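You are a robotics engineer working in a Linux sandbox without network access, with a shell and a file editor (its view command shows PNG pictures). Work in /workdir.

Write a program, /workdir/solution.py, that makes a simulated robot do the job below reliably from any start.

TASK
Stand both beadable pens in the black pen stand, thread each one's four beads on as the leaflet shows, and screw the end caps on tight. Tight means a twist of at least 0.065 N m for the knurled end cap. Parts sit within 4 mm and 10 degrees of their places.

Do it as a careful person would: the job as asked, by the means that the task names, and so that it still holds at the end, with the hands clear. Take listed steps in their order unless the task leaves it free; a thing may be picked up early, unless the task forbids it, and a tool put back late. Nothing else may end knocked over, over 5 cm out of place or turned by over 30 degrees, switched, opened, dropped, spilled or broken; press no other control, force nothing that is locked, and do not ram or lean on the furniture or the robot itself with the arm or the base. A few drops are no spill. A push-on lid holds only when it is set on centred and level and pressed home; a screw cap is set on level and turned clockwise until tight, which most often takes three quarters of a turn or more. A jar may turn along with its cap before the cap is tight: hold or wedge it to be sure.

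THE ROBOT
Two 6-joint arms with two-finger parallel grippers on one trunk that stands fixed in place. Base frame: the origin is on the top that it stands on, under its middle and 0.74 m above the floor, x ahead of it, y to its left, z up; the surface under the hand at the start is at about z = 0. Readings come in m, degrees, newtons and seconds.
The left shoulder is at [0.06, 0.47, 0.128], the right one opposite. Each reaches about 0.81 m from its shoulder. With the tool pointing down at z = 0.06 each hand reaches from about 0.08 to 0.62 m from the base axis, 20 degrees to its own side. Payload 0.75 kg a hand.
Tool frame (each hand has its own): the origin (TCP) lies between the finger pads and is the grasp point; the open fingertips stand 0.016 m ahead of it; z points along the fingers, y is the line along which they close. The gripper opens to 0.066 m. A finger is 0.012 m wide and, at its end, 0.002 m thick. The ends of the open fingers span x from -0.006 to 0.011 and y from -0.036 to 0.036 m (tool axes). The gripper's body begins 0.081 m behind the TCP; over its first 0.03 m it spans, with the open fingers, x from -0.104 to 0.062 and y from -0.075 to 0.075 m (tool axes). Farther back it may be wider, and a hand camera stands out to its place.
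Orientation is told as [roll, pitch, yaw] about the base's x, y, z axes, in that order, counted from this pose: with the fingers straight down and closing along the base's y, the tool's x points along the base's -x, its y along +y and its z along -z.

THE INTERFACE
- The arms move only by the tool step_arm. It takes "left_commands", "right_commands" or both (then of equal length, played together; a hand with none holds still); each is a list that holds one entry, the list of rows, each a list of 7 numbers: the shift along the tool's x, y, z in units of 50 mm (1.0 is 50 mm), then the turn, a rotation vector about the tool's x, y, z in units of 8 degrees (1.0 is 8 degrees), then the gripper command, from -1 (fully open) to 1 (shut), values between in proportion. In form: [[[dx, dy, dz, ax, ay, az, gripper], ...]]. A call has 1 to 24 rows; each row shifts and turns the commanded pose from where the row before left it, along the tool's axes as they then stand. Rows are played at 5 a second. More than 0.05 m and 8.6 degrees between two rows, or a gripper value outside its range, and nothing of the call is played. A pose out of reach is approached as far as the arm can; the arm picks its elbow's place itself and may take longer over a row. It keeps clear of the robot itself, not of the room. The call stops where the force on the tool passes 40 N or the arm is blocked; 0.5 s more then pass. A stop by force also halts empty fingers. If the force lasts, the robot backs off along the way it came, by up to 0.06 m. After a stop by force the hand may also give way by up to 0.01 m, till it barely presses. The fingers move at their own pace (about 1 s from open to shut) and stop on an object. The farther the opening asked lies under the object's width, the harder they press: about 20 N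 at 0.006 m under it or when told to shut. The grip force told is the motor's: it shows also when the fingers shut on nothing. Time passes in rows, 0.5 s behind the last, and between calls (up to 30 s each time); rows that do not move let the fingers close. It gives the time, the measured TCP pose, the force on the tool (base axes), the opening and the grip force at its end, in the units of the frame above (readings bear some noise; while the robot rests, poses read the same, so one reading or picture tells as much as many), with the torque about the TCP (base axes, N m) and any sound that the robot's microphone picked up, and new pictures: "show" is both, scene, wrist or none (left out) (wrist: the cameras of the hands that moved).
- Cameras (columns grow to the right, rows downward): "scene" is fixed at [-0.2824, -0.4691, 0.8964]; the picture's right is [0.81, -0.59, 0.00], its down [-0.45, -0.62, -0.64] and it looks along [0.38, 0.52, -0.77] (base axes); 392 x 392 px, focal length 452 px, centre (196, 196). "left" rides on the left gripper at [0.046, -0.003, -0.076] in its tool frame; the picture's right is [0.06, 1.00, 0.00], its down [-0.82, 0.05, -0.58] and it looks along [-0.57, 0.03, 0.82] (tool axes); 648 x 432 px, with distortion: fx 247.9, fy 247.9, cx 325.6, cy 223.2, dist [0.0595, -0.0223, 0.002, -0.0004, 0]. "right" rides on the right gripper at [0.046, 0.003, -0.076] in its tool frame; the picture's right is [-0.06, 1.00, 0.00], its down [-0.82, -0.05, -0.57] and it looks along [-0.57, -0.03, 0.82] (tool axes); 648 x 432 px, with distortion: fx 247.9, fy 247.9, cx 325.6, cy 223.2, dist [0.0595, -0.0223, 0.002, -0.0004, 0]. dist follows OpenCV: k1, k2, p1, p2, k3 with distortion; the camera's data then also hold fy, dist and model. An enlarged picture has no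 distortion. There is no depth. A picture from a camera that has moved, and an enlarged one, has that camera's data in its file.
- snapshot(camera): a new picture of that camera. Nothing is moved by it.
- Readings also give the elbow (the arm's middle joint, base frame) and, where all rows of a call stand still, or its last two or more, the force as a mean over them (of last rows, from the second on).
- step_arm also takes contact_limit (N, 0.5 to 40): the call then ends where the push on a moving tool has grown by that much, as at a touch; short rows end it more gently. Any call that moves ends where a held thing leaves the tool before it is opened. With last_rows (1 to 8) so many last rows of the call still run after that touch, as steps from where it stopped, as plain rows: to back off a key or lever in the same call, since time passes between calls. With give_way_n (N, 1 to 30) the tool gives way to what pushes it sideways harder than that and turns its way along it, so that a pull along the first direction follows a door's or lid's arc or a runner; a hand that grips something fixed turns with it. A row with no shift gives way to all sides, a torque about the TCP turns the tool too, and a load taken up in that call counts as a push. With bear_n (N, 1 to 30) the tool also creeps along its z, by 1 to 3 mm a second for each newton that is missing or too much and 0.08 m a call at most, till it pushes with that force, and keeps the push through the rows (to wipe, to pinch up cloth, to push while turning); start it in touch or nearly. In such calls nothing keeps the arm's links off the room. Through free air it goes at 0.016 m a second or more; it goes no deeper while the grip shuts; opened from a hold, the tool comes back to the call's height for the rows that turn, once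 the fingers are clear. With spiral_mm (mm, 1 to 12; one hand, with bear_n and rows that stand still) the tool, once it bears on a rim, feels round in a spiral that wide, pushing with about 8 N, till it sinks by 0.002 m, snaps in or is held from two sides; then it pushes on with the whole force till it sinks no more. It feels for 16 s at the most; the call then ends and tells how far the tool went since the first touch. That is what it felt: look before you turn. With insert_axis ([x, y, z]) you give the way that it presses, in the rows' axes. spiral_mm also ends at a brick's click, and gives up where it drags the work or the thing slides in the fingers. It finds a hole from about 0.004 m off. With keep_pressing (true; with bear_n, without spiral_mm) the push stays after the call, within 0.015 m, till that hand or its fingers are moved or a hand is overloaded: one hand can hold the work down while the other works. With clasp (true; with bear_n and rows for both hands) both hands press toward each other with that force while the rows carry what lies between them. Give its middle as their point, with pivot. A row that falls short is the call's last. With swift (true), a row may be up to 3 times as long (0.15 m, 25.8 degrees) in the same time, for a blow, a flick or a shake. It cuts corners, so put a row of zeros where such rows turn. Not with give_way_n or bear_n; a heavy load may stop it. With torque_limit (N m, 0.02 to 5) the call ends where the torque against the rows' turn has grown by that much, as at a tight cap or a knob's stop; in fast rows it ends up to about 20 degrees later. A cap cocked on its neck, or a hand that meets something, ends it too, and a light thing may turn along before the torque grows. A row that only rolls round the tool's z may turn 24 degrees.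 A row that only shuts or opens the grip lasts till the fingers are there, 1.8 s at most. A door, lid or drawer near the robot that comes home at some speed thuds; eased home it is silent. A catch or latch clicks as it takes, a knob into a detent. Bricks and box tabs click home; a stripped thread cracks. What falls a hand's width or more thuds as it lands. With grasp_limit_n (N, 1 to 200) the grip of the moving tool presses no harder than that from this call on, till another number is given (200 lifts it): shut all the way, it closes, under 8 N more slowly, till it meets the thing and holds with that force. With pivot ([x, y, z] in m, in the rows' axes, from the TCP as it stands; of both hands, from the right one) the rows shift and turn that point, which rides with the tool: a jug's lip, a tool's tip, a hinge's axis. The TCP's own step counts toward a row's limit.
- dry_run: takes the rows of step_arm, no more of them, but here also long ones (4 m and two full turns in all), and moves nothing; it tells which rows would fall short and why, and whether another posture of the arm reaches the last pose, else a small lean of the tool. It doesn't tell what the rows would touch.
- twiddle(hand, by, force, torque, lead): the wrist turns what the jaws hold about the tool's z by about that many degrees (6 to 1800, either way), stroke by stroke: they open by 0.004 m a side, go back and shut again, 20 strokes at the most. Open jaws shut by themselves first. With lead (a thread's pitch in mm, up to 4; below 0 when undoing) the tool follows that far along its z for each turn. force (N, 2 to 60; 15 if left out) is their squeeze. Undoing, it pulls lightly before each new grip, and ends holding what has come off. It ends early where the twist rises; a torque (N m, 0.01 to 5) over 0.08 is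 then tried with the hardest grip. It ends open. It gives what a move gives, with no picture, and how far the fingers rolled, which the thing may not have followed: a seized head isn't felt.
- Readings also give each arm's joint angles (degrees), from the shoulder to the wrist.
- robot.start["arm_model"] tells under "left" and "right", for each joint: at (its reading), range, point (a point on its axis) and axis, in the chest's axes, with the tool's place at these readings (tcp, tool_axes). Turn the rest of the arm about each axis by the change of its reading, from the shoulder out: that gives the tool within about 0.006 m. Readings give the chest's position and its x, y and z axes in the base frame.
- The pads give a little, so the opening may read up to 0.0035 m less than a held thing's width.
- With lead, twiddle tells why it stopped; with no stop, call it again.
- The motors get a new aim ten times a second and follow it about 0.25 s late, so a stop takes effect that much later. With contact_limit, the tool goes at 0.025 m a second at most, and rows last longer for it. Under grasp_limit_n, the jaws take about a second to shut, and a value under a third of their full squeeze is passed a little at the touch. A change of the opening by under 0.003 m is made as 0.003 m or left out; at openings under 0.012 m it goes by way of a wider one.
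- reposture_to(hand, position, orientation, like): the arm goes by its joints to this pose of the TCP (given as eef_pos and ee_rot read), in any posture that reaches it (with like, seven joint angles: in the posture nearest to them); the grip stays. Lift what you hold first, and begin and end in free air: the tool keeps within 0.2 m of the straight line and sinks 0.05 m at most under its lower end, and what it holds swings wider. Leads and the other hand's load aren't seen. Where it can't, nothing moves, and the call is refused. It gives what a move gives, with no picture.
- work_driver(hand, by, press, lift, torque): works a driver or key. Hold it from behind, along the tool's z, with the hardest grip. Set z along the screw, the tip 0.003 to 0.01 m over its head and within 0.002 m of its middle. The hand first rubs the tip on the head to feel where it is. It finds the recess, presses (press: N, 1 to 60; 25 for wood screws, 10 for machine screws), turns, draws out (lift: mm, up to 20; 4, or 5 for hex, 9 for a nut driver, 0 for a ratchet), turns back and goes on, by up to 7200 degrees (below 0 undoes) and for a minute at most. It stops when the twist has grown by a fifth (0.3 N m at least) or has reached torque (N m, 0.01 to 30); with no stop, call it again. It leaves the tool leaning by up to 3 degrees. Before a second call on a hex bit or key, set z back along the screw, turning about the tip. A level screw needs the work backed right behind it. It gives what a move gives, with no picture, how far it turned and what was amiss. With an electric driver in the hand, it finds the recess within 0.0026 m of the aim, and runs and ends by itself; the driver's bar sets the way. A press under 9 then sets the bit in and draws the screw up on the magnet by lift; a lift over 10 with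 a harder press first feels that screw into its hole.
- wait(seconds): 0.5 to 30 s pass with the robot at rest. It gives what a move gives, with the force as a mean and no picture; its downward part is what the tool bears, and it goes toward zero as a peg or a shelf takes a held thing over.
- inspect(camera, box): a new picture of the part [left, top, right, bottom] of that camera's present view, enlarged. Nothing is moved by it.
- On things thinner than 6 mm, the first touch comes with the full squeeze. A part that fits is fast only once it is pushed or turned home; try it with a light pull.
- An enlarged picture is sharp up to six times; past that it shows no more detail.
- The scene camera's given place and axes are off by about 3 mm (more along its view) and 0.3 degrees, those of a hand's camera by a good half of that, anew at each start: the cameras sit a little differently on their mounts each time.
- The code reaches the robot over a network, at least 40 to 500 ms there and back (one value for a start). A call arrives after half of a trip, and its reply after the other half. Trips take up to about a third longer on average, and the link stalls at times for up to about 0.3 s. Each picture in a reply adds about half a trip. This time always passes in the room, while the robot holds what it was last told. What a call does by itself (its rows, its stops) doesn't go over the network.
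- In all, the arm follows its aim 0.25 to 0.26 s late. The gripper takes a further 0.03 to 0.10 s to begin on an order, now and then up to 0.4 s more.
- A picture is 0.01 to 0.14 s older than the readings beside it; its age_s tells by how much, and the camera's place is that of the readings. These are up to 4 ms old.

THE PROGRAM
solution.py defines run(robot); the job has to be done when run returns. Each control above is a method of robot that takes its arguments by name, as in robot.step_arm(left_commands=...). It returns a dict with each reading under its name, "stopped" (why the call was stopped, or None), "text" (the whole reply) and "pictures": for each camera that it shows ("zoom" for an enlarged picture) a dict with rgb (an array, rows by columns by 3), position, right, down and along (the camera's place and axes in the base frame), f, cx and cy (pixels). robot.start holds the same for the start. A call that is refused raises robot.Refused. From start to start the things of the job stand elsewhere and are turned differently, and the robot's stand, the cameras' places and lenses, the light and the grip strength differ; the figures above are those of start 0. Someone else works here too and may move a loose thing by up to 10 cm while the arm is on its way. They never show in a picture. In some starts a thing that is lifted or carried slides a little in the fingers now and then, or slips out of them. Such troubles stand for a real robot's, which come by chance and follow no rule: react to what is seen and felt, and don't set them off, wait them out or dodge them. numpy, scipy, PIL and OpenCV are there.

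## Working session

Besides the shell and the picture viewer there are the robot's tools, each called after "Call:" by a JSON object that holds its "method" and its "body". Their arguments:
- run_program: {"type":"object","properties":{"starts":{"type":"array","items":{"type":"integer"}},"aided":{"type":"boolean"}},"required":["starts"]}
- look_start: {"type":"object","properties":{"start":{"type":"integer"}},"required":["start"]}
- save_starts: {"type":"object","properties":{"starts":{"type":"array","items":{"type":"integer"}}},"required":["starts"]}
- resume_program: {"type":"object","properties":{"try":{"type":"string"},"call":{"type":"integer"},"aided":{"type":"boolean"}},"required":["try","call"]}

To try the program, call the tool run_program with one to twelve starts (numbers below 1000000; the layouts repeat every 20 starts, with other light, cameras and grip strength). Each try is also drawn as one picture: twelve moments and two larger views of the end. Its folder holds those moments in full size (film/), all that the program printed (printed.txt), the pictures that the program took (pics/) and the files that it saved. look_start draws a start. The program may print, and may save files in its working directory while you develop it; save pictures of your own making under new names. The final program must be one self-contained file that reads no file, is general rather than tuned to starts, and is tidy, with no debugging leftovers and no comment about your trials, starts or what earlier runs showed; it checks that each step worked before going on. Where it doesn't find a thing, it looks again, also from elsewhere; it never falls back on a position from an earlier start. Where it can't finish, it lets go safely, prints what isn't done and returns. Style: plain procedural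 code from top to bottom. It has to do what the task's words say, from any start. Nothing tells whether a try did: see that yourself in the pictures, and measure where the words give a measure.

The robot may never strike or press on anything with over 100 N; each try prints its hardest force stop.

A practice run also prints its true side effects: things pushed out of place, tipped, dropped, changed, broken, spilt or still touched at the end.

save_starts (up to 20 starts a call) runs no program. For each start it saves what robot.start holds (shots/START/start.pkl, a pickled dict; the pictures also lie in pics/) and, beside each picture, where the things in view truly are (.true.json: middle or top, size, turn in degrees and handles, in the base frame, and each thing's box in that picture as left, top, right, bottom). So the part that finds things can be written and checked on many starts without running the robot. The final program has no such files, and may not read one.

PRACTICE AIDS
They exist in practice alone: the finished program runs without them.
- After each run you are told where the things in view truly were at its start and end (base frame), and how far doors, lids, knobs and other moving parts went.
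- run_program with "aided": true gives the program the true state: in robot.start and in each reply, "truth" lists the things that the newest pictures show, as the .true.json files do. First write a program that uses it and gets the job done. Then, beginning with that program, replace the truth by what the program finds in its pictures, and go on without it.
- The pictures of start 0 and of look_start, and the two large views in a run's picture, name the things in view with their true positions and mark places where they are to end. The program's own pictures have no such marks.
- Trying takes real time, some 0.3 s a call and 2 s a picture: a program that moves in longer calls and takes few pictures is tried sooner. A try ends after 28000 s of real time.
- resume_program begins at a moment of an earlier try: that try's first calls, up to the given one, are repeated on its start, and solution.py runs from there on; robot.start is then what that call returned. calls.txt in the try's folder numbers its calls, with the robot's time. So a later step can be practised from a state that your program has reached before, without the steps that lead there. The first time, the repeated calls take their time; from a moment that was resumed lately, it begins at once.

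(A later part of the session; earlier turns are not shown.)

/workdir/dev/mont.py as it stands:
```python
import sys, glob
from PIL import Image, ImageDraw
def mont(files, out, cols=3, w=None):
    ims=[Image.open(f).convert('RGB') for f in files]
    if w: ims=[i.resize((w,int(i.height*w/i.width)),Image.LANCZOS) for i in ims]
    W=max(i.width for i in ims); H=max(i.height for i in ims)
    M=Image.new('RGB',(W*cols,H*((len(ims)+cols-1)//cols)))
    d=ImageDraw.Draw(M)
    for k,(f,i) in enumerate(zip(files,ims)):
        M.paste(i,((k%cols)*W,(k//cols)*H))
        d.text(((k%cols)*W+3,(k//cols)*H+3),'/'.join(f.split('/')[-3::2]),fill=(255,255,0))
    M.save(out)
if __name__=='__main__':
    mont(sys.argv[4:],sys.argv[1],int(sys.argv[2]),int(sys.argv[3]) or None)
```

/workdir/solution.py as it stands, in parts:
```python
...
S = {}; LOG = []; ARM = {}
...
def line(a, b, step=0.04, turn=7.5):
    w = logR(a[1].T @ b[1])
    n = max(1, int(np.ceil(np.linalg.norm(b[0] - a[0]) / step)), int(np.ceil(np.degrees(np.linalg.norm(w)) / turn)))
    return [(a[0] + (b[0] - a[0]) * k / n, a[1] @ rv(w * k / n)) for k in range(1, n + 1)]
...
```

```bash
cd /workdir && cat > dev/base2.py <<'EOF'
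import numpy as np, time, pickle, json, os, cv2
from scipy.spatial.transform import Rotation
np.set_printoptions(precision=2, suppress=True, linewidth=200)
rad, deg = np.radians, np.degrees
DOWN = np.diag([-1.0, 1.0, -1.0])
FLANGE = np.array([[0.0, 0, 1], [0, 1, 0], [-1, 0, 0]])
X, Y, Z = np.eye(3)
JOINTS = [0, 1, 3, 4, 5, 6]
DEADBAND = rad([0.33, 0.75, 0.65, 0.3, 0.18, 0.3])
LOG = []; ARMS = {}; S = {}
def turn(v): return cv2.Rodrigues(np.asarray(v, float))[0]
def turn_of(R): return Rotation.from_matrix(R).as_rotvec()
def rot_of(rpy): return Rotation.from_euler('xyz', rpy, degrees=True).as_matrix() @ DOWN
def rpy_of(R): return Rotation.from_matrix(R @ DOWN).as_euler('xyz', degrees=True)
def norm(v): return np.linalg.norm(v, axis=-1)
def unit(v): return v / np.linalg.norm(v, axis=-1, keepdims=True)
def new_arm(start, name):
    m = start['arm_model'][name]
    pts = np.array(m['point']) + start['chest position']
    side = -np.sign(m['axis'][0][2])
    sign = np.array([-side, 1, 1, -side, 1, -side])
    upper = pts[3] - pts[1]
    return dict(name=name, side=side, sign=sign, shoulder=np.round(pts[1], 3), upper=norm(upper), fore=norm(pts[5] - pts[3]),
                hand=norm(np.array(m['tcp']) + start['chest position'] - pts[5]),
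                crank=np.arctan(0.2), limits=np.sort(rad(m['range'])[JOINTS] * sign[:, None]), offset=np.zeros(6), bias=rad([0, 0, -0.5, 0, 0.2, 0]), grip=-1.0)
def chain(arm, q):
    waist = turn(Z * q[0])
    elbow = arm['shoulder'] + waist @ turn(Y * (q[1] + arm['crank'])) @ Z * arm['upper']
    fore = waist @ turn(Y * (q[1] + q[2] - np.pi / 2))
    wrist = elbow + fore[:, 0] * arm['fore']
    R = fore @ turn(X * q[3]) @ turn(Y * q[4]) @ turn(X * q[5]) @ FLANGE
    return wrist + R[:, 2] * arm['hand'], R, elbow, wrist
def fk(arm, q): return chain(arm, q)[:2]
def ik(arm, p, R):
    w = p - R[:, 2] * arm['hand'] - arm['shoulder']
    a, b, d = arm['upper'], arm['fore'], norm(w)
    if not abs(a - b) < d < a + b: return None
    lean = np.arctan2(np.hypot(w[0], w[1]), w[2]) - np.arccos((a * a + d * d - b * b) / (2 * a * d))
    q0, q1 = np.arctan2(w[1], w[0]), lean - arm['crank']
    q2 = np.pi - np.arccos((a * a + b * b - d * d) / (2 * a * b)) + arm['crank']
    M = (turn(Z * q0) @ turn(Y * (q1 + q2 - np.pi / 2))).T @ R @ FLANGE.T
    return np.array([q0, q1, q2, np.arctan2(M[1, 0], -M[2, 0]), np.arccos(np.clip(M[0, 0], -1, 1)), np.arctan2(M[0, 1], M[0, 2])])
def absorb(r, tag=''):
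    if 'left_eef_pos' in r:
        S['r'] = r
        for n, arm in ARMS.items():
            arm['read'] = (np.array(r[n + '_eef_pos']), rot_of(r[n + '_ee_rot']))
            arm['q'] = ik(arm, *arm['read'])
            arm['width'] = r[n + '_grip_width']
    LOG.append((tag, dict(r), {n: (a.get('cmd'), a['offset'].copy()) for n, a in ARMS.items()}))
    return r
def begin(robot):
    for n in ('left', 'right'): ARMS[n] = new_arm(robot.start, n)
    absorb(robot.start)
    for a in ARMS.values(): a['cmd'] = a['read']
def true_pose(arm): return fk(arm, arm['q'] + arm['offset'])
def play(robot, arm, path, tag='', **kw):
    rows = []
    p0, R0 = arm['cmd']
    for q in path:
        p, R = fk(arm, q)
        rows.append([float(x) for x in np.r_[R0.T @ (p - p0) / 0.05, deg(turn_of(R0.T @ R)) / 8, arm['grip']]])
        p0, R0 = p, R
    arm['cmd'] = (p0, R0)
    show = kw.pop('show', None)
    for i in range(0, len(rows), 24):
        a = {arm['name'] + '_commands': [rows[i:i + 24]]}
        if show and i + 24 >= len(rows): a['show'] = show
        r = absorb(robot.step_arm(**a, **kw), tag)
        if r['stopped']:
            print('STOPPED', r['stopped']); arm['cmd'] = arm['read']; break
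    return r
def steps(arm, qa, qb, step=0.04):
    n = 1
    while True:
        path = [qa + (qb - qa) * k / n for k in range(n + 1)]
        P = [fk(arm, q) for q in path]
        over = max(max(norm(a[0] - b[0]) / step, norm(turn_of(a[1].T @ b[1])) / rad(8)) for a, b in zip(P, P[1:]))
        if over <= 1: return path[1:]
        n = max(n + 1, int(n * over))
def drive(robot, arm, q, step=0.04, free=None, hold=0, via=(), tag='', **kw):
    before = arm['q'].copy()
    way = np.sign(q - (via[-1] if len(via) else before)) * (np.abs(q - before) > rad(0.04))
    if free is not None: way = way * free
    lead = arm['bias'] + way * DEADBAND
    path = []; last = ik(arm, *arm['cmd'])
    for v in list(via) + [q]:
        path += steps(arm, last, v + lead, step); last = v + lead
    r = play(robot, arm, path + [last] * hold, tag, **kw)
    if not r['stopped']:
        moved = (arm['q'] - before) * way
        miss = q - arm['q']
        arm['bias'] = arm['bias'] + np.where(moved > rad(0.05), miss * 0.7, np.clip(miss, -rad(.15), rad(.15)) * np.abs(way))
    return r
def go(robot, arm, p, R, straight=False, **kw):
    via = []
    if straight:
        p0, R0 = true_pose(arm); n = int(norm(p - p0) / 0.02) + 1
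        via = [ik(arm, p0 + (p - p0) * k / n, R0 @ turn(turn_of(R0.T @ R) * k / n)) - arm['offset'] for k in range(1, n)]
    return drive(robot, arm, ik(arm, np.array(p, float), R) - arm['offset'], via=via, **kw)
def point_jac(arm, q, point):
    def at(q):
        p, R = fk(arm, q + arm['offset']); return p + R @ point
    return at(q), np.stack([(at(q + d * 1e-5) - at(q)) / 1e-5 for d in np.eye(6)], 1)
def nudge(robot, arm, target, point, tol=0.0005, tries=5, ztol=0.001, verbose=False, **kw):
    use = np.array([1, 1, 0, 0, 1, 0], bool)
    for k in range(tries + 1):
        at, J = point_jac(arm, arm['q'], point)
        e = target - at
        if verbose: print('   nudge', k, e * 1000, deg(arm['bias']))
        if (norm(e[:2]) < tol and abs(e[2]) < ztol) or k == tries: return e, k
        dq = np.zeros(6); dq[use] = np.linalg.solve(J[:, use], e)
        free = use & (np.abs(dq) * norm(J.T) > np.array([tol * .5, ztol * .5, 1, 1, tol * .5, 1]))
        drive(robot, arm, arm['q'] + dq * free, free=free, tag='nudge', **kw)
def grip(robot, arm, w, **kw):
    arm['grip'] = float(np.clip(1 - 2 * w / 0.066, -1, 1))
    return absorb(robot.step_arm(**{arm['name'] + '_commands': [[[0, 0, 0, 0, 0, 0, arm['grip']]]]}, **kw), 'grip')
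def dump(): pickle.dump(LOG, open('log.pkl', 'wb'))
def tool(yaw, pitch=0): return turn(Z * rad(yaw)) @ turn(Y * rad(pitch)) @ DOWN
def project(c, P):
    P = np.atleast_2d(P) - c['position']
    Xc = np.stack([P @ c['right'], P @ c['down'], P @ c['along']], 1)
    K = np.array([[c['f'], 0, c['cx']], [0, c.get('fy', c['f']), c['cy']], [0, 0, 1.0]])
    return cv2.projectPoints(Xc, np.zeros(3), np.zeros(3), K, np.array(c.get('dist', np.zeros(5)), float))[0].reshape(-1, 2)
def zoom_on(robot, arm, P, w, tag='zoom'):
    c = S['r']['pictures'][arm['name']] if arm['name'] in S['r'].get('pictures', {}) else absorb(robot.snapshot(camera=arm['name']))['pictures'][arm['name']]
    p, R = true_pose(arm)
    uv = project(c, arm['read'][0] + arm['read'][1] @ R.T @ (np.array(P) - p))[0]
    hh = w * 2 / 3
    l = int(np.clip(uv[0] - w / 2, 0, 648 - w)); t = int(np.clip(uv[1] - hh / 2, 0, 432 - hh))
    return absorb(robot.inspect(camera=arm['name'], box=[l, t, int(l + w), int(t + hh)]), tag)
def truth(r, name, near=None):
    T = [t for t in r['truth'] if t['name'] == name]
    if near is not None: T.sort(key=lambda t: norm(np.array(t['centre'])[:2] - near[:2]))
    return T[0] if T else None
EOF
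cat dev/base2.py > solution.py && cat >> solution.py <<'EOF'
def run(robot):
    begin(robot)
    L, Rr = ARMS['left'], ARMS['right']
    for a in (L, Rr): print(deg(a['q']) * a['sign'], robot.start[a['name'] + '_joint angles'], a['upper'], a['fore'], a['hand'])
    L['offset'] = rad([2.38, -0.07, -0.7, -5.24, -2.2, 0.01]) * L['sign']
    Rr['offset'] = rad([-1.17, 0.08, 1.0, 1.71, 2.07, 3.74]) * Rr['sign']
    go(robot, L, [0.2, 0.06, 0.25], tool(0))
    go(robot, Rr, [0.18, -0.16, 0.28], tool(90, -55), show='wrist', hold=2, tag='see')
    go(robot, L, [0.2, 0.06, 0.25], tool(-90))
    absorb(robot.snapshot(camera='right'), 'see')
    grip(robot, L, 0.03)
    go(robot, L, [0.2, 0.06, 0.25], tool(90))
    absorb(robot.snapshot(camera='right'), 'see')
    rng = np.random.default_rng(1)
    go(robot, L, [0.2, 0.06, 0.2], tool(-70, -20))
    out = []
    for k in range(16):
        e, n = nudge(robot, L, np.array([0.2, 0.06, 0.2]) + rng.uniform(-.003, .003, 3), np.zeros(3), verbose=k < 2)
        out.append((n, round(float(norm(e[:2])) * 1000, 1)))
    print(out)
    # pen
    G = np.array([0.003, 0, 0.008])
    R = tool(0)
    pen = np.array([0.258, 0.185, 0.072])
    go(robot, L, pen + [0, 0, 0.13] - R @ G, R, show='wrist')
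    go(robot, L, pen + [0, 0, 0.05] - R @ G, R, straight=True, show='wrist')
    go(robot, L, pen - R @ G, R, straight=True)
    nudge(robot, L, pen, G)
    absorb(robot.snapshot(camera='left'), 'pen')
    r = grip(robot, L, 0.0, show='wrist'); print('grip', r['left_grip_width'], r['left_gripper_force'], truth(r, 'pink beadable pen'))
    r = go(robot, L, pen + [0, 0, 0.06] - R @ G, R, straight=True, step=0.015, show='wrist'); print('lift', r['left_grip_width'], r['left_force'], truth(r, 'pink beadable pen'))
    r = go(robot, L, np.array([0.22, 0.08, 0.2]), R, straight=True, show='wrist'); print('lift', r['left_grip_width'], r['left_force'], truth(r, 'pink beadable pen'))
    go(robot, Rr, [0.18, -0.10, 0.19], tool(90, -60), show='wrist', hold=2, tag='see')
    zoom_on(robot, Rr, [0.22, 0.08, 0.16], 130)
    zoom_on(robot, Rr, [0.22, 0.08, 0.21], 260)
    dump()
EOF
```

```text
(no output)
```

Call:
{"method": "run_program", "body": {"starts": [1], "aided": true}}

```text
start 1: the program ran to its end; ended at 86 s after 86 calls; force stops 0; side effects: pen pink is still touched; picture: runs/009_start1/film.png
truly, at the start (base frame, m): black pen stand middle [0.248, -0.017, 0.024], turned 94.0 degrees; pink beadable pen middle [0.258, 0.185, 0.078], turned -90.0 degrees; purple round bead middle [0.156, -0.298, 0.008], turned 25.0 degrees; gold spacer bead middle [0.101, 0.202, 0.004], turned -1.0 degrees; red round bead middle [0.23, 0.237, 0.014], turned -86.0 degrees; teal beadable pen middle [0.258, -0.195, 0.078], turned -90.0 degrees; blue round bead middle [0.185, 0.254, 0.014], turned -121.0 degrees; yellow faceted bead middle [0.141, 0.261, 0.013], turned 75.0 degrees; silver spacer bead middle [0.299, -0.123, 0.004], turned 13.0 degrees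; green round bead middle [0.264, -0.257, 0.014], turned 162.0 degrees; knurled end cap middle [0.159, 0.171, 0.013], turned 10.0 degrees; beaded pens leaflet middle [0.461, -0.016, 0.133], turned -94.0 degrees; bead board middle [0.2, 0.185, 0.025], turned -90.0 degrees; bead board middle [0.2, -0.195, 0.025], turned -90.0 degrees; pink t-shirt middle [0.462, -0.461, 0.026], its own corners (two of the hem, then the upper outer ends) [[0.48, -0.468, 0.001], [0.446, -0.41, 0.001], [0.424, -0.374, 0.005], [0.529, -0.534, 0.001]], the middle of its top edge [0.461, -0.346, 0.001], 24% lying open
truly, at the end (base frame, m): black pen stand middle [0.248, -0.017, 0.024], turned 94.0 degrees; pink beadable pen middle [0.221, 0.08, 0.192], turned -90.0 degrees; purple round bead middle [0.156, -0.298, 0.008], turned 25.0 degrees; gold spacer bead middle [0.101, 0.202, 0.004], turned -1.0 degrees; red round bead middle [0.23, 0.239, 0.014], turned -86.0 degrees; teal beadable pen middle [0.258, -0.195, 0.078], turned -90.0 degrees; blue round bead middle [0.184, 0.256, 0.014], turned -121.0 degrees; yellow faceted bead middle [0.14, 0.262, 0.013], turned 76.0 degrees; silver spacer bead middle [0.299, -0.123, 0.004], turned 13.0 degrees; green round bead middle [0.264, -0.257, 0.014], turned 162.0 degrees; knurled end cap middle [0.159, 0.172, 0.013], turned 10.0 degrees; bead board middle [0.2, 0.187, 0.025], turned -89.0 degrees; bead board middle [0.2, -0.195, 0.025], turned -90.0 degrees; beaded pens leaflet middle [0.461, -0.016, 0.133], turned -94.0 degrees
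[ 55.11  35.07  37.84   0.1  108.51  54.63] [55.1, 35.1, 0.0, 37.8, 0.1, 108.5, 54.6] 0.30589104269330936 0.30001576625237547 0.19976020624739055
[ 37.18  -4.99  79.5   -0.02 106.63  37.07] [37.2, -4.9, 0.0, 79.5, 0.0, 106.6, 37.1] 0.3058534452969265 0.29996189758034275 0.19973847901693853
   nudge 0 [-1.19  1.75 -2.52] [ 0.37  0.27 -0.67 -0.71  0.23  0.57]
   nudge 1 [-0.18  0.95 -0.51] [ 0.37  0.33 -0.67 -0.71  0.54  0.57]
   nudge 2 [ 0.12 -0.09  0.21] [ 0.37  0.33 -0.67 -0.71  0.49  0.57]
   nudge 0 [ 2.74 -3.92  1.88] [ 0.37  0.33 -0.67 -0.71  0.49  0.57]
   nudge 1 [-0.32 -1.44  0.66] [ 0.22  0.33 -0.67 -0.71  0.3   0.57]
   nudge 2 [-0.22 -0.19  0.27] [ 0.24  0.33 -0.67 -0.71  0.23  0.57]
[(2, 0.1), (2, 0.3), (5, 0.9), (5, 0.8), (5, 1.7), (2, 0.4), (1, 0.4), (5, 0.4), (5, 1.6), (5, 0.2), (5, 1.5), (5, 1.0), (5, 0.7), (5, 0.9), (2, 0.5), (4, 0.5)]
grip 0.0102 32.8 {'name': 'pink beadable pen', 'centre': [0.258, 0.187, 0.079], 'size': [0.019, 0.019, 0.136], 'yaw': -90.0, 'tilt': 1, 'foot_top_z': [0.01, 0.147]}
lift 0.0102 [0.6, 1.3, -1.2] {'name': 'pink beadable pen', 'centre': [0.259, 0.185, 0.139], 'size': [0.019, 0.019, 0.136], 'yaw': -90.0, 'tilt': 2, 'foot_top_z': [0.071, 0.207]}
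lift 0.0102 [-1.4, 1.9, -1.5] {'name': 'pink beadable pen', 'centre': [0.22, 0.08, 0.192], 'size': [0.019, 0.019, 0.136], 'yaw': -90.0, 'tilt': 2, 'foot_top_z': [0.123, 0.26]}
```

```bash
cd /workdir && R=runs/009_start1/pics; ls $R | grep png | tr '\n' ' ';  python3 dev/mont.py tmp/a.png 3 600 $(ls $R/*right.png | tail -4) $(ls $R/*zoom.png); python3 - <<'EOF'
import pickle,sys; sys.path.insert(0,'dev')
from base2 import *
L=pickle.load(open('runs/009_start1/log.pkl','rb'))
a=new_arm(L[0][1],'left'); last=None
for t,r,c in L[14:50]:
    if 'left_eef_pos' not in r: continue
    q=ik(a,np.array(r['left_eef_pos']),rot_of(r['left_ee_rot'])); qc=ik(a,*c['left'][0])
    if last is not None: print(t,r['clock'],'dcmd',deg(qc-last[1])[[0,1,2,4]],'dq',deg(q-last[0])[[0,1,2,4]],'e',deg(qc-q)[[0,1,2,4]])
    last=q,qc
EOF
```

```text
000_left.png 000_right.png 000_scene.png 002_right.png 005_right.png 009_right.png 083_left.png 085_left.png 093_left.png 094_left.png 095_left.png 096_left.png 098_right.png 099_zoom.png 100_zoom.png nudge 25.9 dcmd [-0.7  -1.64  0.03 -0.45] dq [ 0.03 -0.39 -0.01 -0.31] e [-0.21 -0.2  -0.67  0.35]
nudge 26.6 dcmd [-0.04  1.64 -0.01  0.51] dq [-0.21  0.47  0.06  0.27] e [-0.04  0.97 -0.74  0.58]
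nudge 27.4 dcmd [ 0.76 -1.73  0.06 -0.49] dq [ 0.44 -0.32 -0.02 -0.05] e [ 0.28 -0.44 -0.66  0.14]
nudge 28.1 dcmd [-1.2  -0.14 -0.02  1.29] dq [-0.91 -0.55  0.05  0.71] e [-0.01 -0.03 -0.72  0.72]
nudge 28.9 dcmd [0.81 1.76 0.05 0.08] dq [ 0.3   0.71 -0.08  0.26] e [ 0.51  1.01 -0.6   0.54]
nudge 29.6 dcmd [-0.35 -1.68 -0.08 -0.15] dq [ 0.03 -0.54 -0.   -0.13] e [ 0.13 -0.13 -0.67  0.52]
nudge 30.4 dcmd [ 0.45  1.68 -0.    0.17] dq [ 0.04  0.62  0.08 -0.08] e [ 0.54  0.94 -0.75  0.78]
nudge 31.2 dcmd [ 0.04 -1.8   0.08  0.04] dq [ 0.06 -0.35 -0.08  0.44] e [ 0.52 -0.51 -0.6   0.38]
nudge 31.9 dcmd [ 0.24  1.7  -0.08 -0.53] dq [ 0.45  0.3   0.05 -0.65] e [ 0.32  0.9  -0.73  0.51]
nudge 32.8 dcmd [-0.72 -1.61  0.05  0.55] dq [-0.34 -0.34  0.05  0.6 ] e [-0.07 -0.37 -0.73  0.45]
nudge 33.6 dcmd [ 0.89  1.6   0.05 -0.65] dq [ 0.26  0.27  0.01 -0.79] e [ 0.57  0.95 -0.68  0.59]
nudge 34.3 dcmd [ 0.1  -1.58  0.01  0.64] dq [ 0.12 -0.24 -0.01  0.86] e [ 0.55 -0.38 -0.67  0.37]
nudge 35.1 dcmd [-0.33  1.59 -0.01 -0.67] dq [-0.04  0.22 -0.01 -0.91] e [ 0.25  1.   -0.66  0.62]
nudge 35.8 dcmd [-0.42 -0.73 -0.01 -0.82] dq [-0.02 -0.02  0.03 -0.3 ] e [-0.14  0.29 -0.71  0.1 ]
nudge 36.6 dcmd [ 0.33 -0.02  0.03 -0.31] dq [-0.03  0.01  0.03 -0.44] e [ 0.21  0.26 -0.7   0.23]
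nudge 37.4 dcmd [-0.46 -1.05  0.03  0.58] dq [-0.17 -0.21 -0.1   0.51] e [-0.08 -0.58 -0.57  0.3 ]
nudge 38.2 dcmd [ 0.77 -0.23 -0.1   0.21] dq [ 0.38 -0.53  0.01  0.04] e [ 0.32 -0.29 -0.69  0.46]
nudge 39.0 dcmd [-0.67  1.68  0.01 -0.18] dq [-0.13  0.6   0.01 -0.01] e [-0.23  0.79 -0.68  0.29]
nudge 39.7 dcmd [ 0.74 -1.74  0.01 -0.01] dq [ 0.1  -0.55  0.02 -0.16] e [ 0.41 -0.4  -0.7   0.44]
nudge 40.5 dcmd [0.08 1.63 0.02 0.21] dq [ 0.11  0.18 -0.01 -0.05] e [ 0.38  1.06 -0.67  0.7 ]
nudge 41.3 dcmd [-0.32 -0.76 -0.01  0.16] dq [ 0.02 -0.   -0.03  0.26] e [ 0.04  0.31 -0.64  0.6 ]
nudge 42.0 dcmd [ 0.97  1.12 -0.03  0.19] dq [0.67 0.45 0.06 0.21] e [ 0.34  0.97 -0.74  0.59]
nudge 42.8 dcmd [-0.32 -1.59  0.06 -0.47] dq [ 0.03 -0.2  -0.01 -0.23] e [ 0.   -0.42 -0.67  0.35]
nudge 43.5 dcmd [ 0.46  1.57 -0.01  0.46] dq [ 0.    0.02 -0.01  0.1 ] e [ 0.46  1.13 -0.66  0.71]
nudge 44.3 dcmd [ 0.15  0.09 -0.01 -0.19] dq [ 0.01  0.28  0.04 -0.02] e [ 0.6   0.94 -0.72  0.54]
nudge 45.1 dcmd [ 0.14 -1.66  0.04 -0.02] dq [ 0.49 -0.48 -0.14  0.25] e [ 0.25 -0.24 -0.54  0.26]
nudge 45.8 dcmd [-1.42  1.54 -0.14 -0.6 ] dq [-0.84  0.42  0.19 -0.59] e [-0.34  0.87 -0.87  0.25]
nudge 46.6 dcmd [ 0.75 -1.83  0.19 -0.34] dq [-0.03 -0.64 -0.05 -0.41] e [ 0.44 -0.32 -0.63  0.33]
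nudge 47.4 dcmd [ 0.15  1.68 -0.05  0.47] dq [ 0.07  0.47 -0.08  0.73] e [ 0.52  0.89 -0.59  0.06]
nudge 48.1 dcmd [ 0.07 -1.6  -0.08 -0.67] dq [-0.   -0.6   0.03 -1.02] e [ 0.59 -0.11 -0.7   0.41]
nudge 48.9 dcmd [0.11 1.79 0.03 0.69] dq [0.18 0.85 0.01 0.68] e [ 0.53  0.83 -0.68  0.41]
nudge 49.6 dcmd [ 0.2  -1.51  0.01 -0.61] dq [ 0.09 -0.52 -0.03 -0.65] e [ 0.64 -0.17 -0.65  0.46]
nudge 50.4 dcmd [ 0.07  1.78 -0.03  0.64] dq [0.1  0.82 0.04 0.56] e [ 0.62  0.79 -0.72  0.54]
nudge 51.2 dcmd [ 0.07 -1.83  0.04 -0.54] dq [ 0.23 -0.47 -0.03 -0.06] e [ 0.46 -0.57 -0.64  0.05]
nudge 51.9 dcmd [-0.69  0.75 -0.03 -0.08] dq [-0.29 -0.05 -0.01 -0.33] e [ 0.05  0.22 -0.66  0.31]
```

View /workdir/tmp/a.png

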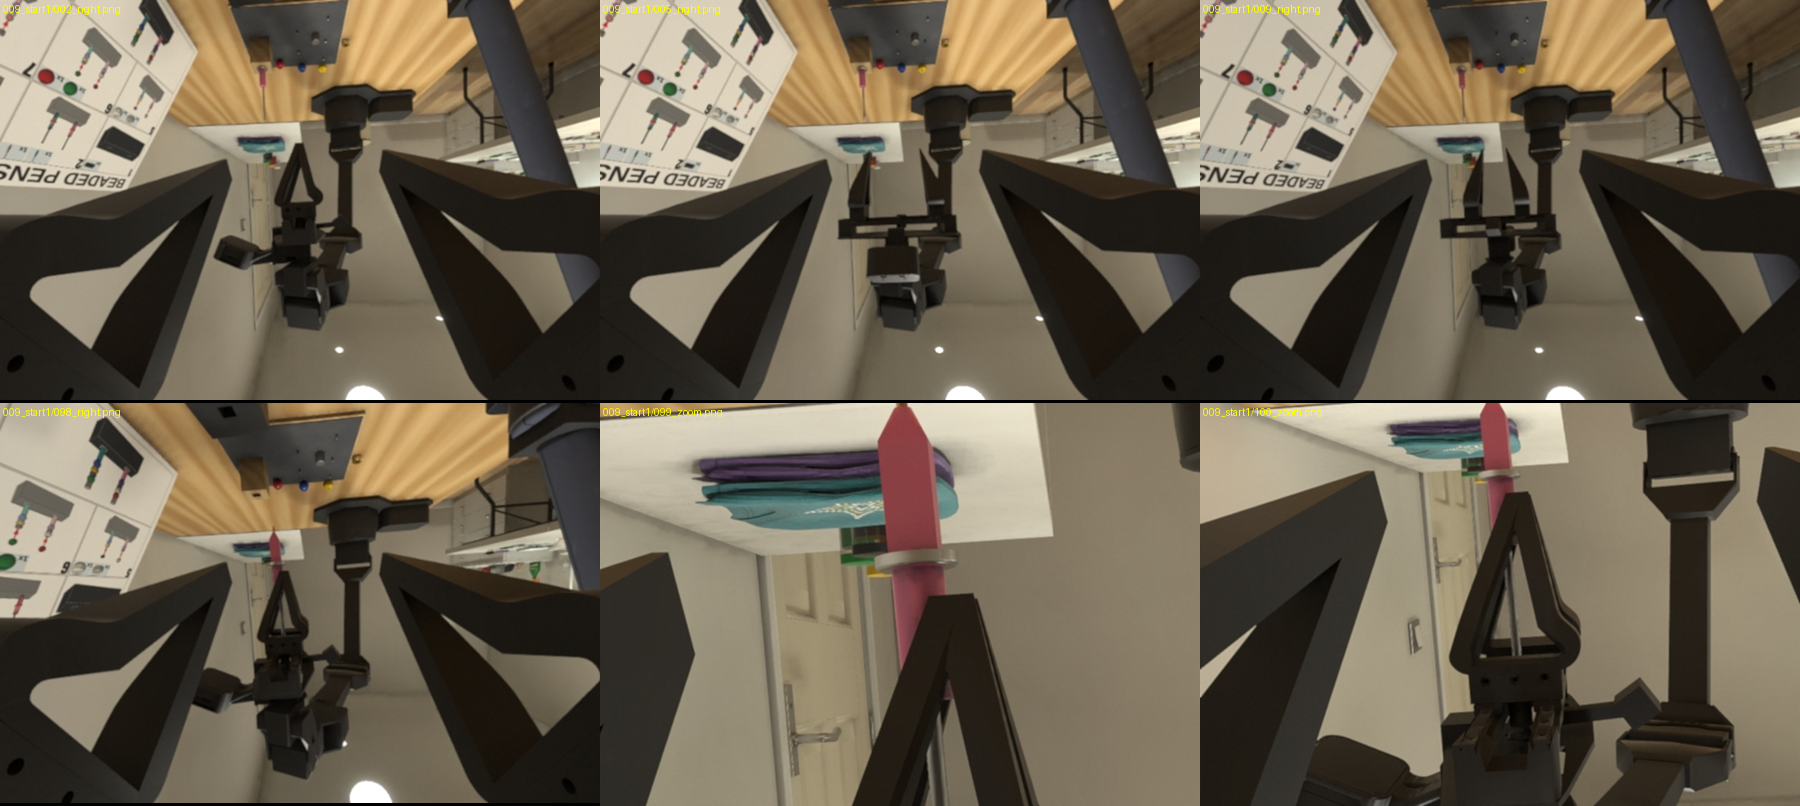

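```bash
cd /workdir && cat dev/base2.py > solution.py && cat >> solution.py <<'EOF'
def run(robot):
    begin(robot)
    L = ARMS['right']
    rng = np.random.default_rng(2)
    go(robot, L, [0.2, -0.3, 0.25], tool(0))
    go(robot, L, [0.2, -0.03, 0.19], tool(70, -20))
    q0 = L['q'].copy()
    span = rad([0.9, 1.4, 1.3, 0.9, 0.9, 0.9])
    for mode, n in (('fast', 1), ('slow', 4)):
        for k in range(50):
            last = ik(L, *L['cmd'])
            q = L['q'] + rad([0, 0.2, -0.6, 0, 0.3, 0]) + span * rng.uniform(-1, 1, 6) + 0.15 * (q0 - L['q'])
            play(robot, L, [last + (q - last) * (i + 1) / n for i in range(n)], mode)
            if k % 5 == 0: absorb(robot.wait(seconds=1.5), 'wait')
    dump()
EOF
cat > dev/plot.py <<'EOF'
import numpy as np, cv2
def scatter(sets, W=320, H=300, lim=None, title=''):
    im=np.full((H,W,3),255,np.uint8)
    allp=np.vstack([s for s,c in sets])
    lo,hi=(allp.min(0),allp.max(0)) if lim is None else map(np.array,lim)
    f=lambda p:(int(10+(p[0]-lo[0])/(hi[0]-lo[0])*(W-20)),int(H-10-(p[1]-lo[1])/(hi[1]-lo[1])*(H-20)))
    for v in np.arange(-3,3.1,.5):
        col=(120,)*3 if v==0 else (225,)*3
        cv2.line(im,f((v,lo[1])),f((v,hi[1])),col);cv2.line(im,f((lo[0],v)),f((hi[0],v)),col)
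    for s,c in sets:
        for p in s: cv2.circle(im,f(p),2,c,-1)
    cv2.putText(im,title,(12,20),0,.5,(0,0,0))
    return im
EOF
```

```text
(no output)
```

Call:
{"method": "run_program", "body": {"starts": [2], "aided": true}}

```text
start 2: the program ran to its end; ended at 161 s after 122 calls; force stops 0; side effects: none; picture: runs/010_start2/film.png
truly, at the start (base frame, m): black pen stand middle [0.218, -0.021, 0.024], turned -91.0 degrees; pink beadable pen middle [0.258, 0.185, 0.078], turned -90.0 degrees; purple round bead middle [0.14, -0.143, 0.014], turned -90.0 degrees; gold spacer bead middle [0.183, 0.273, 0.004], turned 146.0 degrees; white faceted bead middle [0.244, -0.125, 0.013], turned -125.0 degrees; red round bead middle [0.257, 0.235, 0.014], turned -162.0 degrees; teal beadable pen middle [0.258, -0.195, 0.078], turned -90.0 degrees; blue round bead middle [0.253, 0.096, 0.008], turned -111.0 degrees; yellow faceted bead middle [0.323, 0.184, 0.007], turned 114.0 degrees; silver spacer bead middle [0.25, -0.253, 0.01], turned 79.0 degrees; green round bead middle [0.182, -0.205, 0.014], turned -115.0 degrees; knurled end cap middle [0.226, 0.175, 0.013], turned 100.0 degrees; knurled end cap middle [0.195, -0.264, 0.013], turned 22.0 degrees; beaded pens leaflet middle [0.466, 0.079, 0.133], turned -94.0 degrees; bead board middle [0.2, 0.185, 0.025], turned -90.0 degrees; bead board middle [0.2, -0.195, 0.025], turned -90.0 degrees
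truly, at the end (base frame, m): black pen stand middle [0.218, -0.021, 0.024], turned -91.0 degrees; pink beadable pen middle [0.258, 0.185, 0.078], turned -90.0 degrees; purple round bead middle [0.14, -0.143, 0.014], turned -90.0 degrees; gold spacer bead middle [0.183, 0.273, 0.004], turned 146.0 degrees; white faceted bead middle [0.244, -0.125, 0.013], turned -125.0 degrees; red round bead middle [0.257, 0.235, 0.014], turned -162.0 degrees; teal beadable pen middle [0.258, -0.195, 0.078], turned -90.0 degrees; blue round bead middle [0.253, 0.096, 0.008], turned -111.0 degrees; yellow faceted bead middle [0.323, 0.184, 0.007], turned 114.0 degrees; silver spacer bead middle [0.25, -0.253, 0.01], turned 79.0 degrees; green round bead middle [0.182, -0.205, 0.014], turned -115.0 degrees; knurled end cap middle [0.226, 0.175, 0.013], turned 100.0 degrees; knurled end cap middle [0.195, -0.264, 0.013], turned 22.0 degrees; beaded pens leaflet middle [0.466, 0.079, 0.133], turned -94.0 degrees; bead board middle [0.2, -0.195, 0.025], turned -90.0 degrees; bead board middle [0.2, 0.185, 0.025], turned -90.0 degrees
```

```bash
cd /workdir && python3 - <<'EOF'
import pickle,sys,glob; sys.path.insert(0,'dev')
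from base2 import *
from plot import *
L=pickle.load(open(glob.glob('runs/010*/log.pkl')[0],'rb'))
a=new_arm(L[0][1],'right'); last=None; D={'fast':[],'slow':[],'wait':[]}
for t,r,c in L[1:]:
    q=ik(a,np.array(r['right_eef_pos']),rot_of(r['right_ee_rot'])); qc=ik(a,*c['right'][0])
    if t in D: D[t].append((deg(qc-last),deg(q-last)))
    last=q
ims=[scatter([(np.array(D[t])[:,:,j],c) for t,c in (('fast',(0,0,255)),('slow',(255,0,0)),('wait',(0,160,0)))],W=440,H=330,lim=((-2,-1.5),(2,1.5)),title='j%d'%j) for j in range(6)]
cv2.imwrite('tmp/a.png',np.vstack([np.hstack(ims[:3]),np.hstack(ims[3:])]))
EOF
```

```text
(no output)
```

View /workdir/tmp/a.png

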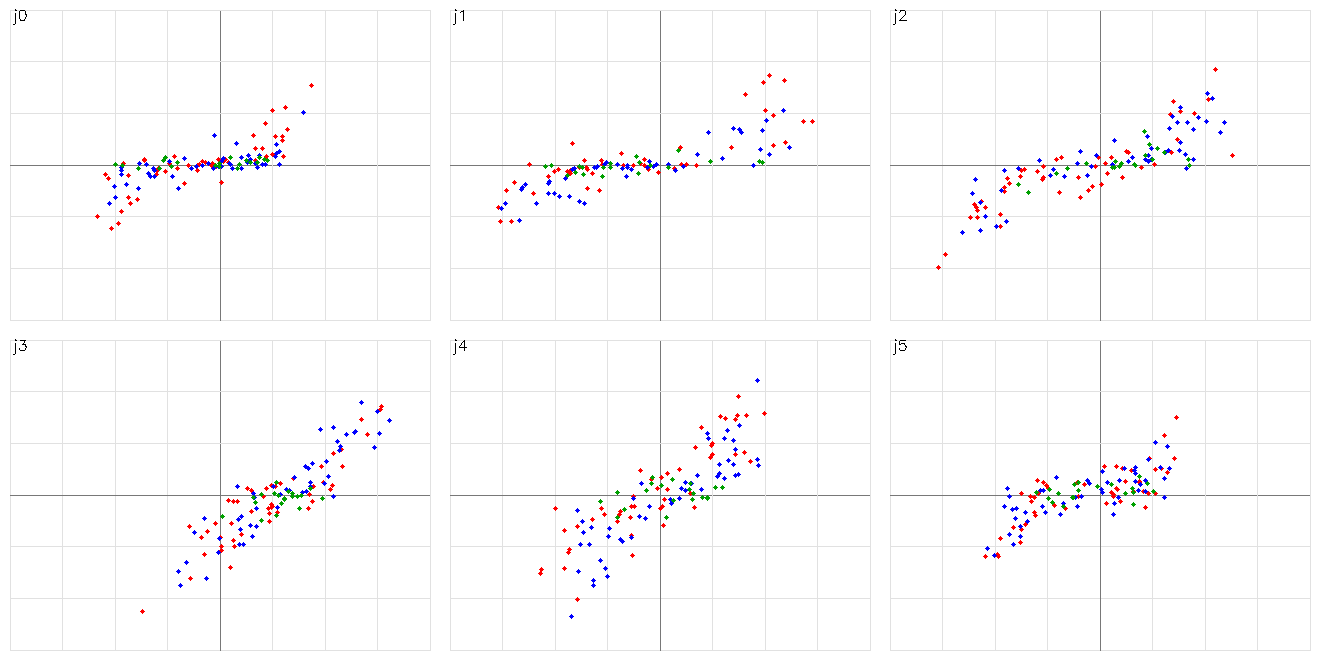

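```bash
cd /workdir && python3 - <<'EOF'
import pickle,sys,glob; sys.path.insert(0,'dev')
from base2 import *
from scipy import optimize as opt
L=pickle.load(open(glob.glob('runs/010*/log.pkl')[0],'rb'))
a=new_arm(L[0][1],'right')
def best_q(r,n='right'):
    p,R=np.array(r[n+'_eef_pos']),rot_of(r[n+'_ee_rot']); qj=rad(r[n+'_joint angles'])[JOINTS]*a['sign']
    def f(q):
        pp,RR=fk(a,q); return np.r_[(pp-p)/0.00005,turn_of(RR@R.T)/rad(.04),(q-qj)/rad(.03)]
    r=opt.least_squares(f,qj,x_scale=.001); return r.x,r.fun
Q=[];C=[];T=[];F=[];tags=[];Fo=[]
for t,r,c in L[2:]:
    q,f=best_q(r);Q.append(deg(q));C.append(deg(ik(a,*c['right'][0])));T.append(r['clock']);F.append(f);tags.append(t)
    p,R=fk(a,q); J=np.stack([np.r_[(fk(a,q+d*1e-6)[0]-p),turn_of(fk(a,q+d*1e-6)[1]@R.T)]/1e-6 for d in np.eye(6)],1)
    Fo.append(J.T@np.r_[r['right_force'],r['right_moment']])
Q=np.array(Q);C=np.array(C);Fo=np.array(Fo);print('fit resid',np.mean(F,0),np.std(F,0))
for j in range(6):
    k=np.arange(3,len(Q))
    e=C[k,j]-Q[k-1,j];dq=Q[k,j]-Q[k-1,j];ep=C[k-1,j]-Q[k-1,j];dqp=Q[k-1,j]-Q[k-2,j]
    def m(x,full):
        u=e-x[0]+(x[4]*ep+x[5]*dqp+x[6]*(k/60-1) if full else 0)
        return x[2]*np.sign(u)*np.maximum(np.abs(u)-x[1],0)+x[3]*u-dq
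    for full in (0,1):
        r=opt.least_squares(m,[0,.5,1,0,0,0,0],args=(full,));print(j,full,r.x,'rms',r.fun.std().round(3))
    E=C[:,j]-Q[:,j]; print('   tau vs e',np.polyfit(E,Fo[:,j],1),np.corrcoef(E,Fo[:,j])[0,1].round(2))
for i in range(20,45): print(tags[i],T[i],(C[i]-Q[i-1])[[0,1,4]],(Q[i]-Q[i-1])[[0,1,4]],Fo[i][[0,1,4]])
EOF
```

```text
fit resid [ 0.4   1.05  0.01 -1.5   0.39  0.35 -0.08 -1.91  1.45  0.25  1.08  0.36] [0.25 0.4  0.19 0.7  0.74 0.68 0.98 0.99 0.89 0.59 0.69 0.43]
0 0 [-0.17  2.62 -0.13  0.27  0.    0.    0.  ] rms 0.134
0 1 [-0.21  0.56  0.76  0.12 -0.04  0.15 -0.08] rms 0.117
   tau vs e [-0.71  0.06] -0.65
1 0 [-0.28  0.58  0.29  0.13  0.    0.    0.  ] rms 0.14
1 1 [-0.21  0.42  0.34  0.05 -0.23  0.51 -0.13] rms 0.133
   tau vs e [-1.71 -1.53] -0.7
2 0 [0.01 0.51 0.47 0.16 0.   0.   0.  ] rms 0.154
2 1 [ 0.    0.56  0.48  0.17 -0.2   0.23  0.08] rms 0.148
   tau vs e [-2.26 -0.72] -0.87
3 0 [0.57 0.23 0.53 0.37 0.   0.   0.  ] rms 0.157
3 1 [0.64 0.31 0.54 0.42 0.11 0.01 0.07] rms 0.154
   tau vs e [-0.17  0.09] -0.28
4 0 [-0.07 -0.26 -0.19  0.94  0.    0.    0.  ] rms 0.233
4 1 [-0.07  0.04  0.64  0.08 -0.14  0.09 -0.17] rms 0.217
   tau vs e [-1.09 -0.36] -0.61
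5 0 [-0.1   0.48  0.86  0.13  0.    0.    0.  ] rms 0.126
5 1 [-0.1   0.53  1.08  0.15  0.01  0.3   0.05] rms 0.119
   tau vs e [-0.16 -0.02] -0.66
wait 25.9 [ 0.08 -0.2  -0.07] [0.06 0.02 0.15] [-0.3   0.24  0.38]
fast 26.8 [-0.09 -1.39 -0.17] [ 0.   -0.16  0.27] [ 0.04  0.65 -0.27]
fast 27.7 [ 0.06 -0.6  -0.93] [ 0.01 -0.2  -0.6 ] [-0.12  0.14 -0.33]
fast 28.6 [-0.01  0.75 -0.22] [0.04 0.64 0.07] [-0.1   0.26  0.58]
fast 29.4 [0.61 0.96 0.78] [0.31 0.78 0.72] [-0.5  -1.23 -0.62]
fast 30.2 [-0.94 -0.85 -0.24] [ 0.01 -0.03  0.01] [ 0.61 -0.75 -0.49]
wait 32.4 [-0.95 -0.83 -0.24] [-0.02 -0.02  0.01] [ 0.71 -0.41 -0.52]
fast 33.2 [ 0.4  -0.07  0.63] [ 0.14 -0.08  0.4 ] [-0.06 -2.86 -1.26]
fast 34.0 [ 0.65 -1.46  0.1 ] [ 0.36 -0.54  0.26] [-0.17 -0.73 -0.82]
fast 34.9 [-0.17 -0.7   0.39] [ 0.03 -0.09  0.47] [-0.    0.4   0.28]
fast 35.7 [-0.79 -0.77 -1.08] [-0.36  0.02 -0.16] [0.12 0.73 0.19]
fast 36.5 [ 0.62 -0.79  0.02] [ 0.26 -0.01  0.07] [ 0.05  0.15 -0.69]
wait 38.6 [ 0.36 -0.78 -0.05] [ 0.02 -0.03  0.11] [ 0.16 -0.15 -0.26]
fast 39.5 [-0.29  0.17  0.31] [0.   0.01 0.65] [ 0.14 -0.72 -0.02]
fast 40.3 [-0.87 -0.39 -0.11] [-0.09  0.02  0.14] [ 0.59 -0.32 -0.11]
fast 41.1 [ 0.61 -0.77 -0.94] [ 0.56 -0.05 -0.33] [0.22 0.5  0.34]
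fast 42.0 [ 0.49 -1.08 -0.51] [ 0.52 -0.09 -0.24] [ 0.07 -0.09 -0.53]
fast 42.8 [ 0.04  1.   -1.2 ] [ 0.01  0.91 -0.64] [-0.26  0.16  0.55]
wait 44.9 [ 0.02  0.09 -0.56] [ 0.03  0.09 -0.07] [-0.04  0.38  0.58]
fast 45.8 [ 0.45 -1.57  0.44] [ 0.42 -0.35  0.6 ] [ 0.   -0.24 -0.74]
fast 46.6 [-0.08 -0.94 -1.32] [ 0.03 -0.11 -0.88] [-0.58  0.25  0.29]
fast 47.4 [-0.88 -0.18 -0.32] [-0.39  0.01  0.01] [ 0.22  0.2  -0.25]
fast 48.2 [-0.96 -0.23 -0.07] [-0.59 -0.    0.12] [-0.01  0.4   0.43]
fast 49.1 [ 0.55 -0.57 -0.68] [ 0.3   0.01 -0.23] [-0.43 -0.33 -0.28]
wait 51.2 [ 0.25 -0.58 -0.45] [ 0.06 -0.05 -0.09] [ 0.07  0.09 -0.33]
```

```bash
cd /workdir && cat >> dev/base2.py <<'EOF'
SLACK = rad([0.5, 1.0, 0.9, 0.25, 0.2, 0.4])
def push_joints(robot, arm, dq, rows=2, tag='trim', **kw):
    way = np.sign(dq)
    last = ik(arm, *arm['cmd'])
    change = dq + SLACK * way * (way * arm['way'] < 0)
    arm['way'] = np.where(way == 0, arm['way'], way)
    return play(robot, arm, [last + change * (k + 1) / rows for k in range(rows)], tag, **kw)
def trim(robot, arm, target, point, tol=0.0005, ztol=0.002, tries=8, gain=0.8):
    use = np.array([0, 1, 0, 1, 1, 0], bool)
    for k in range(tries + 1):
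        at, J = point_jac(arm, arm['q'], point)
        e = target - at
        if (norm(e[:2]) < tol and abs(e[2]) < ztol) or k == tries: return e, k
        dq = np.zeros(6); dq[use] = np.linalg.solve(J[:, use], e)
        dq *= np.abs(dq) * norm(J.T) > np.array([1, ztol * .7, 1, tol * .6, tol * .6, 1])
        push_joints(robot, arm, dq * gain)
EOF
cat dev/base2.py > solution.py && cat >> solution.py <<'EOF'
def run(robot):
    begin(robot)
    L = ARMS['left']
    L['offset'] = rad([2.38, -0.07, -0.7, -5.24, -2.2, 0.01]) * L['sign']
    rng = np.random.default_rng(2)
    hole = np.array([0.245, 0.023, 0.048])
    R = tool(-70, -15)
    go(robot, L, [0.23, 0.05, 0.2], R)
    P = hole + [0, 0, 0.07]
    q = L['q'].copy()
    go(robot, L, P, R); L['way'] = np.sign(L['q'] - q)
    out = []
    for k in range(24):
        T = P + rng.uniform(-.003, .003, 3) * [1, 1, 0]
        e, n = trim(robot, L, T, np.zeros(3))
        zoom_on(robot, L, hole, 108, 'track')
        o = [n, norm(e[:2]) * 1000]
        if k % 2:
            at, J = point_jac(L, L['q'], np.zeros(3)); q = L['q'].copy()
            push_joints(robot, L, np.eye(6)[1] * rad(1.6), rows=4)
            zoom_on(robot, L, hole, 108, 'track')
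            d = point_jac(L, L['q'], np.zeros(3))[0] - at - J[:, 1] * (L['q'] - q)[1]
            o += [deg(L['q'] - q)[1], norm(d[:2]) * 1000]
        out.append(np.round(o, 1).tolist())
    print(out)
    dump()
EOF
```

```text
(no output)
```

Call:
{"method": "run_program", "body": {"starts": [1], "aided": true}}

```text
start 1: the program ran to its end; ended at 132 s after 195 calls; force stops 0; side effects: none; picture: runs/011_start1/film.png
truly, at the start (base frame, m): black pen stand middle [0.248, -0.017, 0.024], turned 94.0 degrees; pink beadable pen middle [0.258, 0.185, 0.078], turned -90.0 degrees; purple round bead middle [0.156, -0.298, 0.008], turned 25.0 degrees; gold spacer bead middle [0.101, 0.202, 0.004], turned -1.0 degrees; red round bead middle [0.23, 0.237, 0.014], turned -86.0 degrees; teal beadable pen middle [0.258, -0.195, 0.078], turned -90.0 degrees; blue round bead middle [0.185, 0.254, 0.014], turned -121.0 degrees; yellow faceted bead middle [0.141, 0.261, 0.013], turned 75.0 degrees; silver spacer bead middle [0.299, -0.123, 0.004], turned 13.0 degrees; green round bead middle [0.264, -0.257, 0.014], turned 162.0 degrees; knurled end cap middle [0.159, 0.171, 0.013], turned 10.0 degrees; beaded pens leaflet middle [0.461, -0.016, 0.133], turned -94.0 degrees; bead board middle [0.2, 0.185, 0.025], turned -90.0 degrees; bead board middle [0.2, -0.195, 0.025], turned -90.0 degrees; pink t-shirt middle [0.462, -0.461, 0.026], its own corners (two of the hem, then the upper outer ends) [[0.48, -0.468, 0.001], [0.446, -0.41, 0.001], [0.424, -0.374, 0.005], [0.529, -0.534, 0.001]], the middle of its top edge [0.461, -0.346, 0.001], 24% lying open
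truly, at the end (base frame, m): black pen stand middle [0.248, -0.017, 0.024], turned 94.0 degrees; pink beadable pen middle [0.258, 0.185, 0.078], turned -90.0 degrees; purple round bead middle [0.156, -0.298, 0.008], turned 25.0 degrees; gold spacer bead middle [0.101, 0.202, 0.004], turned -1.0 degrees; white faceted bead middle [0.097, -0.284, 0.008], turned -39.0 degrees; red round bead middle [0.23, 0.237, 0.014], turned -86.0 degrees; teal beadable pen middle [0.258, -0.195, 0.078], turned -90.0 degrees; blue round bead middle [0.185, 0.254, 0.014], turned -121.0 degrees; yellow faceted bead middle [0.141, 0.261, 0.013], turned 75.0 degrees; silver spacer bead middle [0.299, -0.123, 0.004], turned 13.0 degrees; green round bead middle [0.264, -0.257, 0.014], turned 162.0 degrees; knurled end cap middle [0.159, 0.171, 0.013], turned 10.0 degrees; knurled end cap middle [0.112, -0.223, 0.013], turned 89.0 degrees; bead board middle [0.2, 0.185, 0.025], turned -90.0 degrees; beaded pens leaflet middle [0.461, -0.016, 0.133], turned -94.0 degrees; bead board middle [0.2, -0.195, 0.025], turned -90.0 degrees
[[8.0, 0.7], [8.0, 1.7, 1.5, 1.4], [8.0, 0.8], [8.0, 1.1, 1.5, 1.5], [2.0, 0.4], [1.0, 0.5, 1.2, 0.8], [3.0, 0.4], [3.0, 0.5, 1.4, 1.2], [2.0, 0.3], [8.0, 0.3, 1.3, 1.3], [4.0, 0.4], [3.0, 0.2, 1.6, 1.7], [5.0, 0.3], [2.0, 0.2, 1.4, 0.8], [8.0, 0.9], [4.0, 0.3, 1.4, 1.2], [2.0, 0.5], [6.0, 0.5, 1.4, 1.9], [8.0, 0.5], [3.0, 0.5, 1.3, 0.3], [2.0, 0.4], [2.0, 0.5, 1.3, 2.7], [8.0, 1.2], [1.0, 0.3, 1.3, 0.2]]
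```

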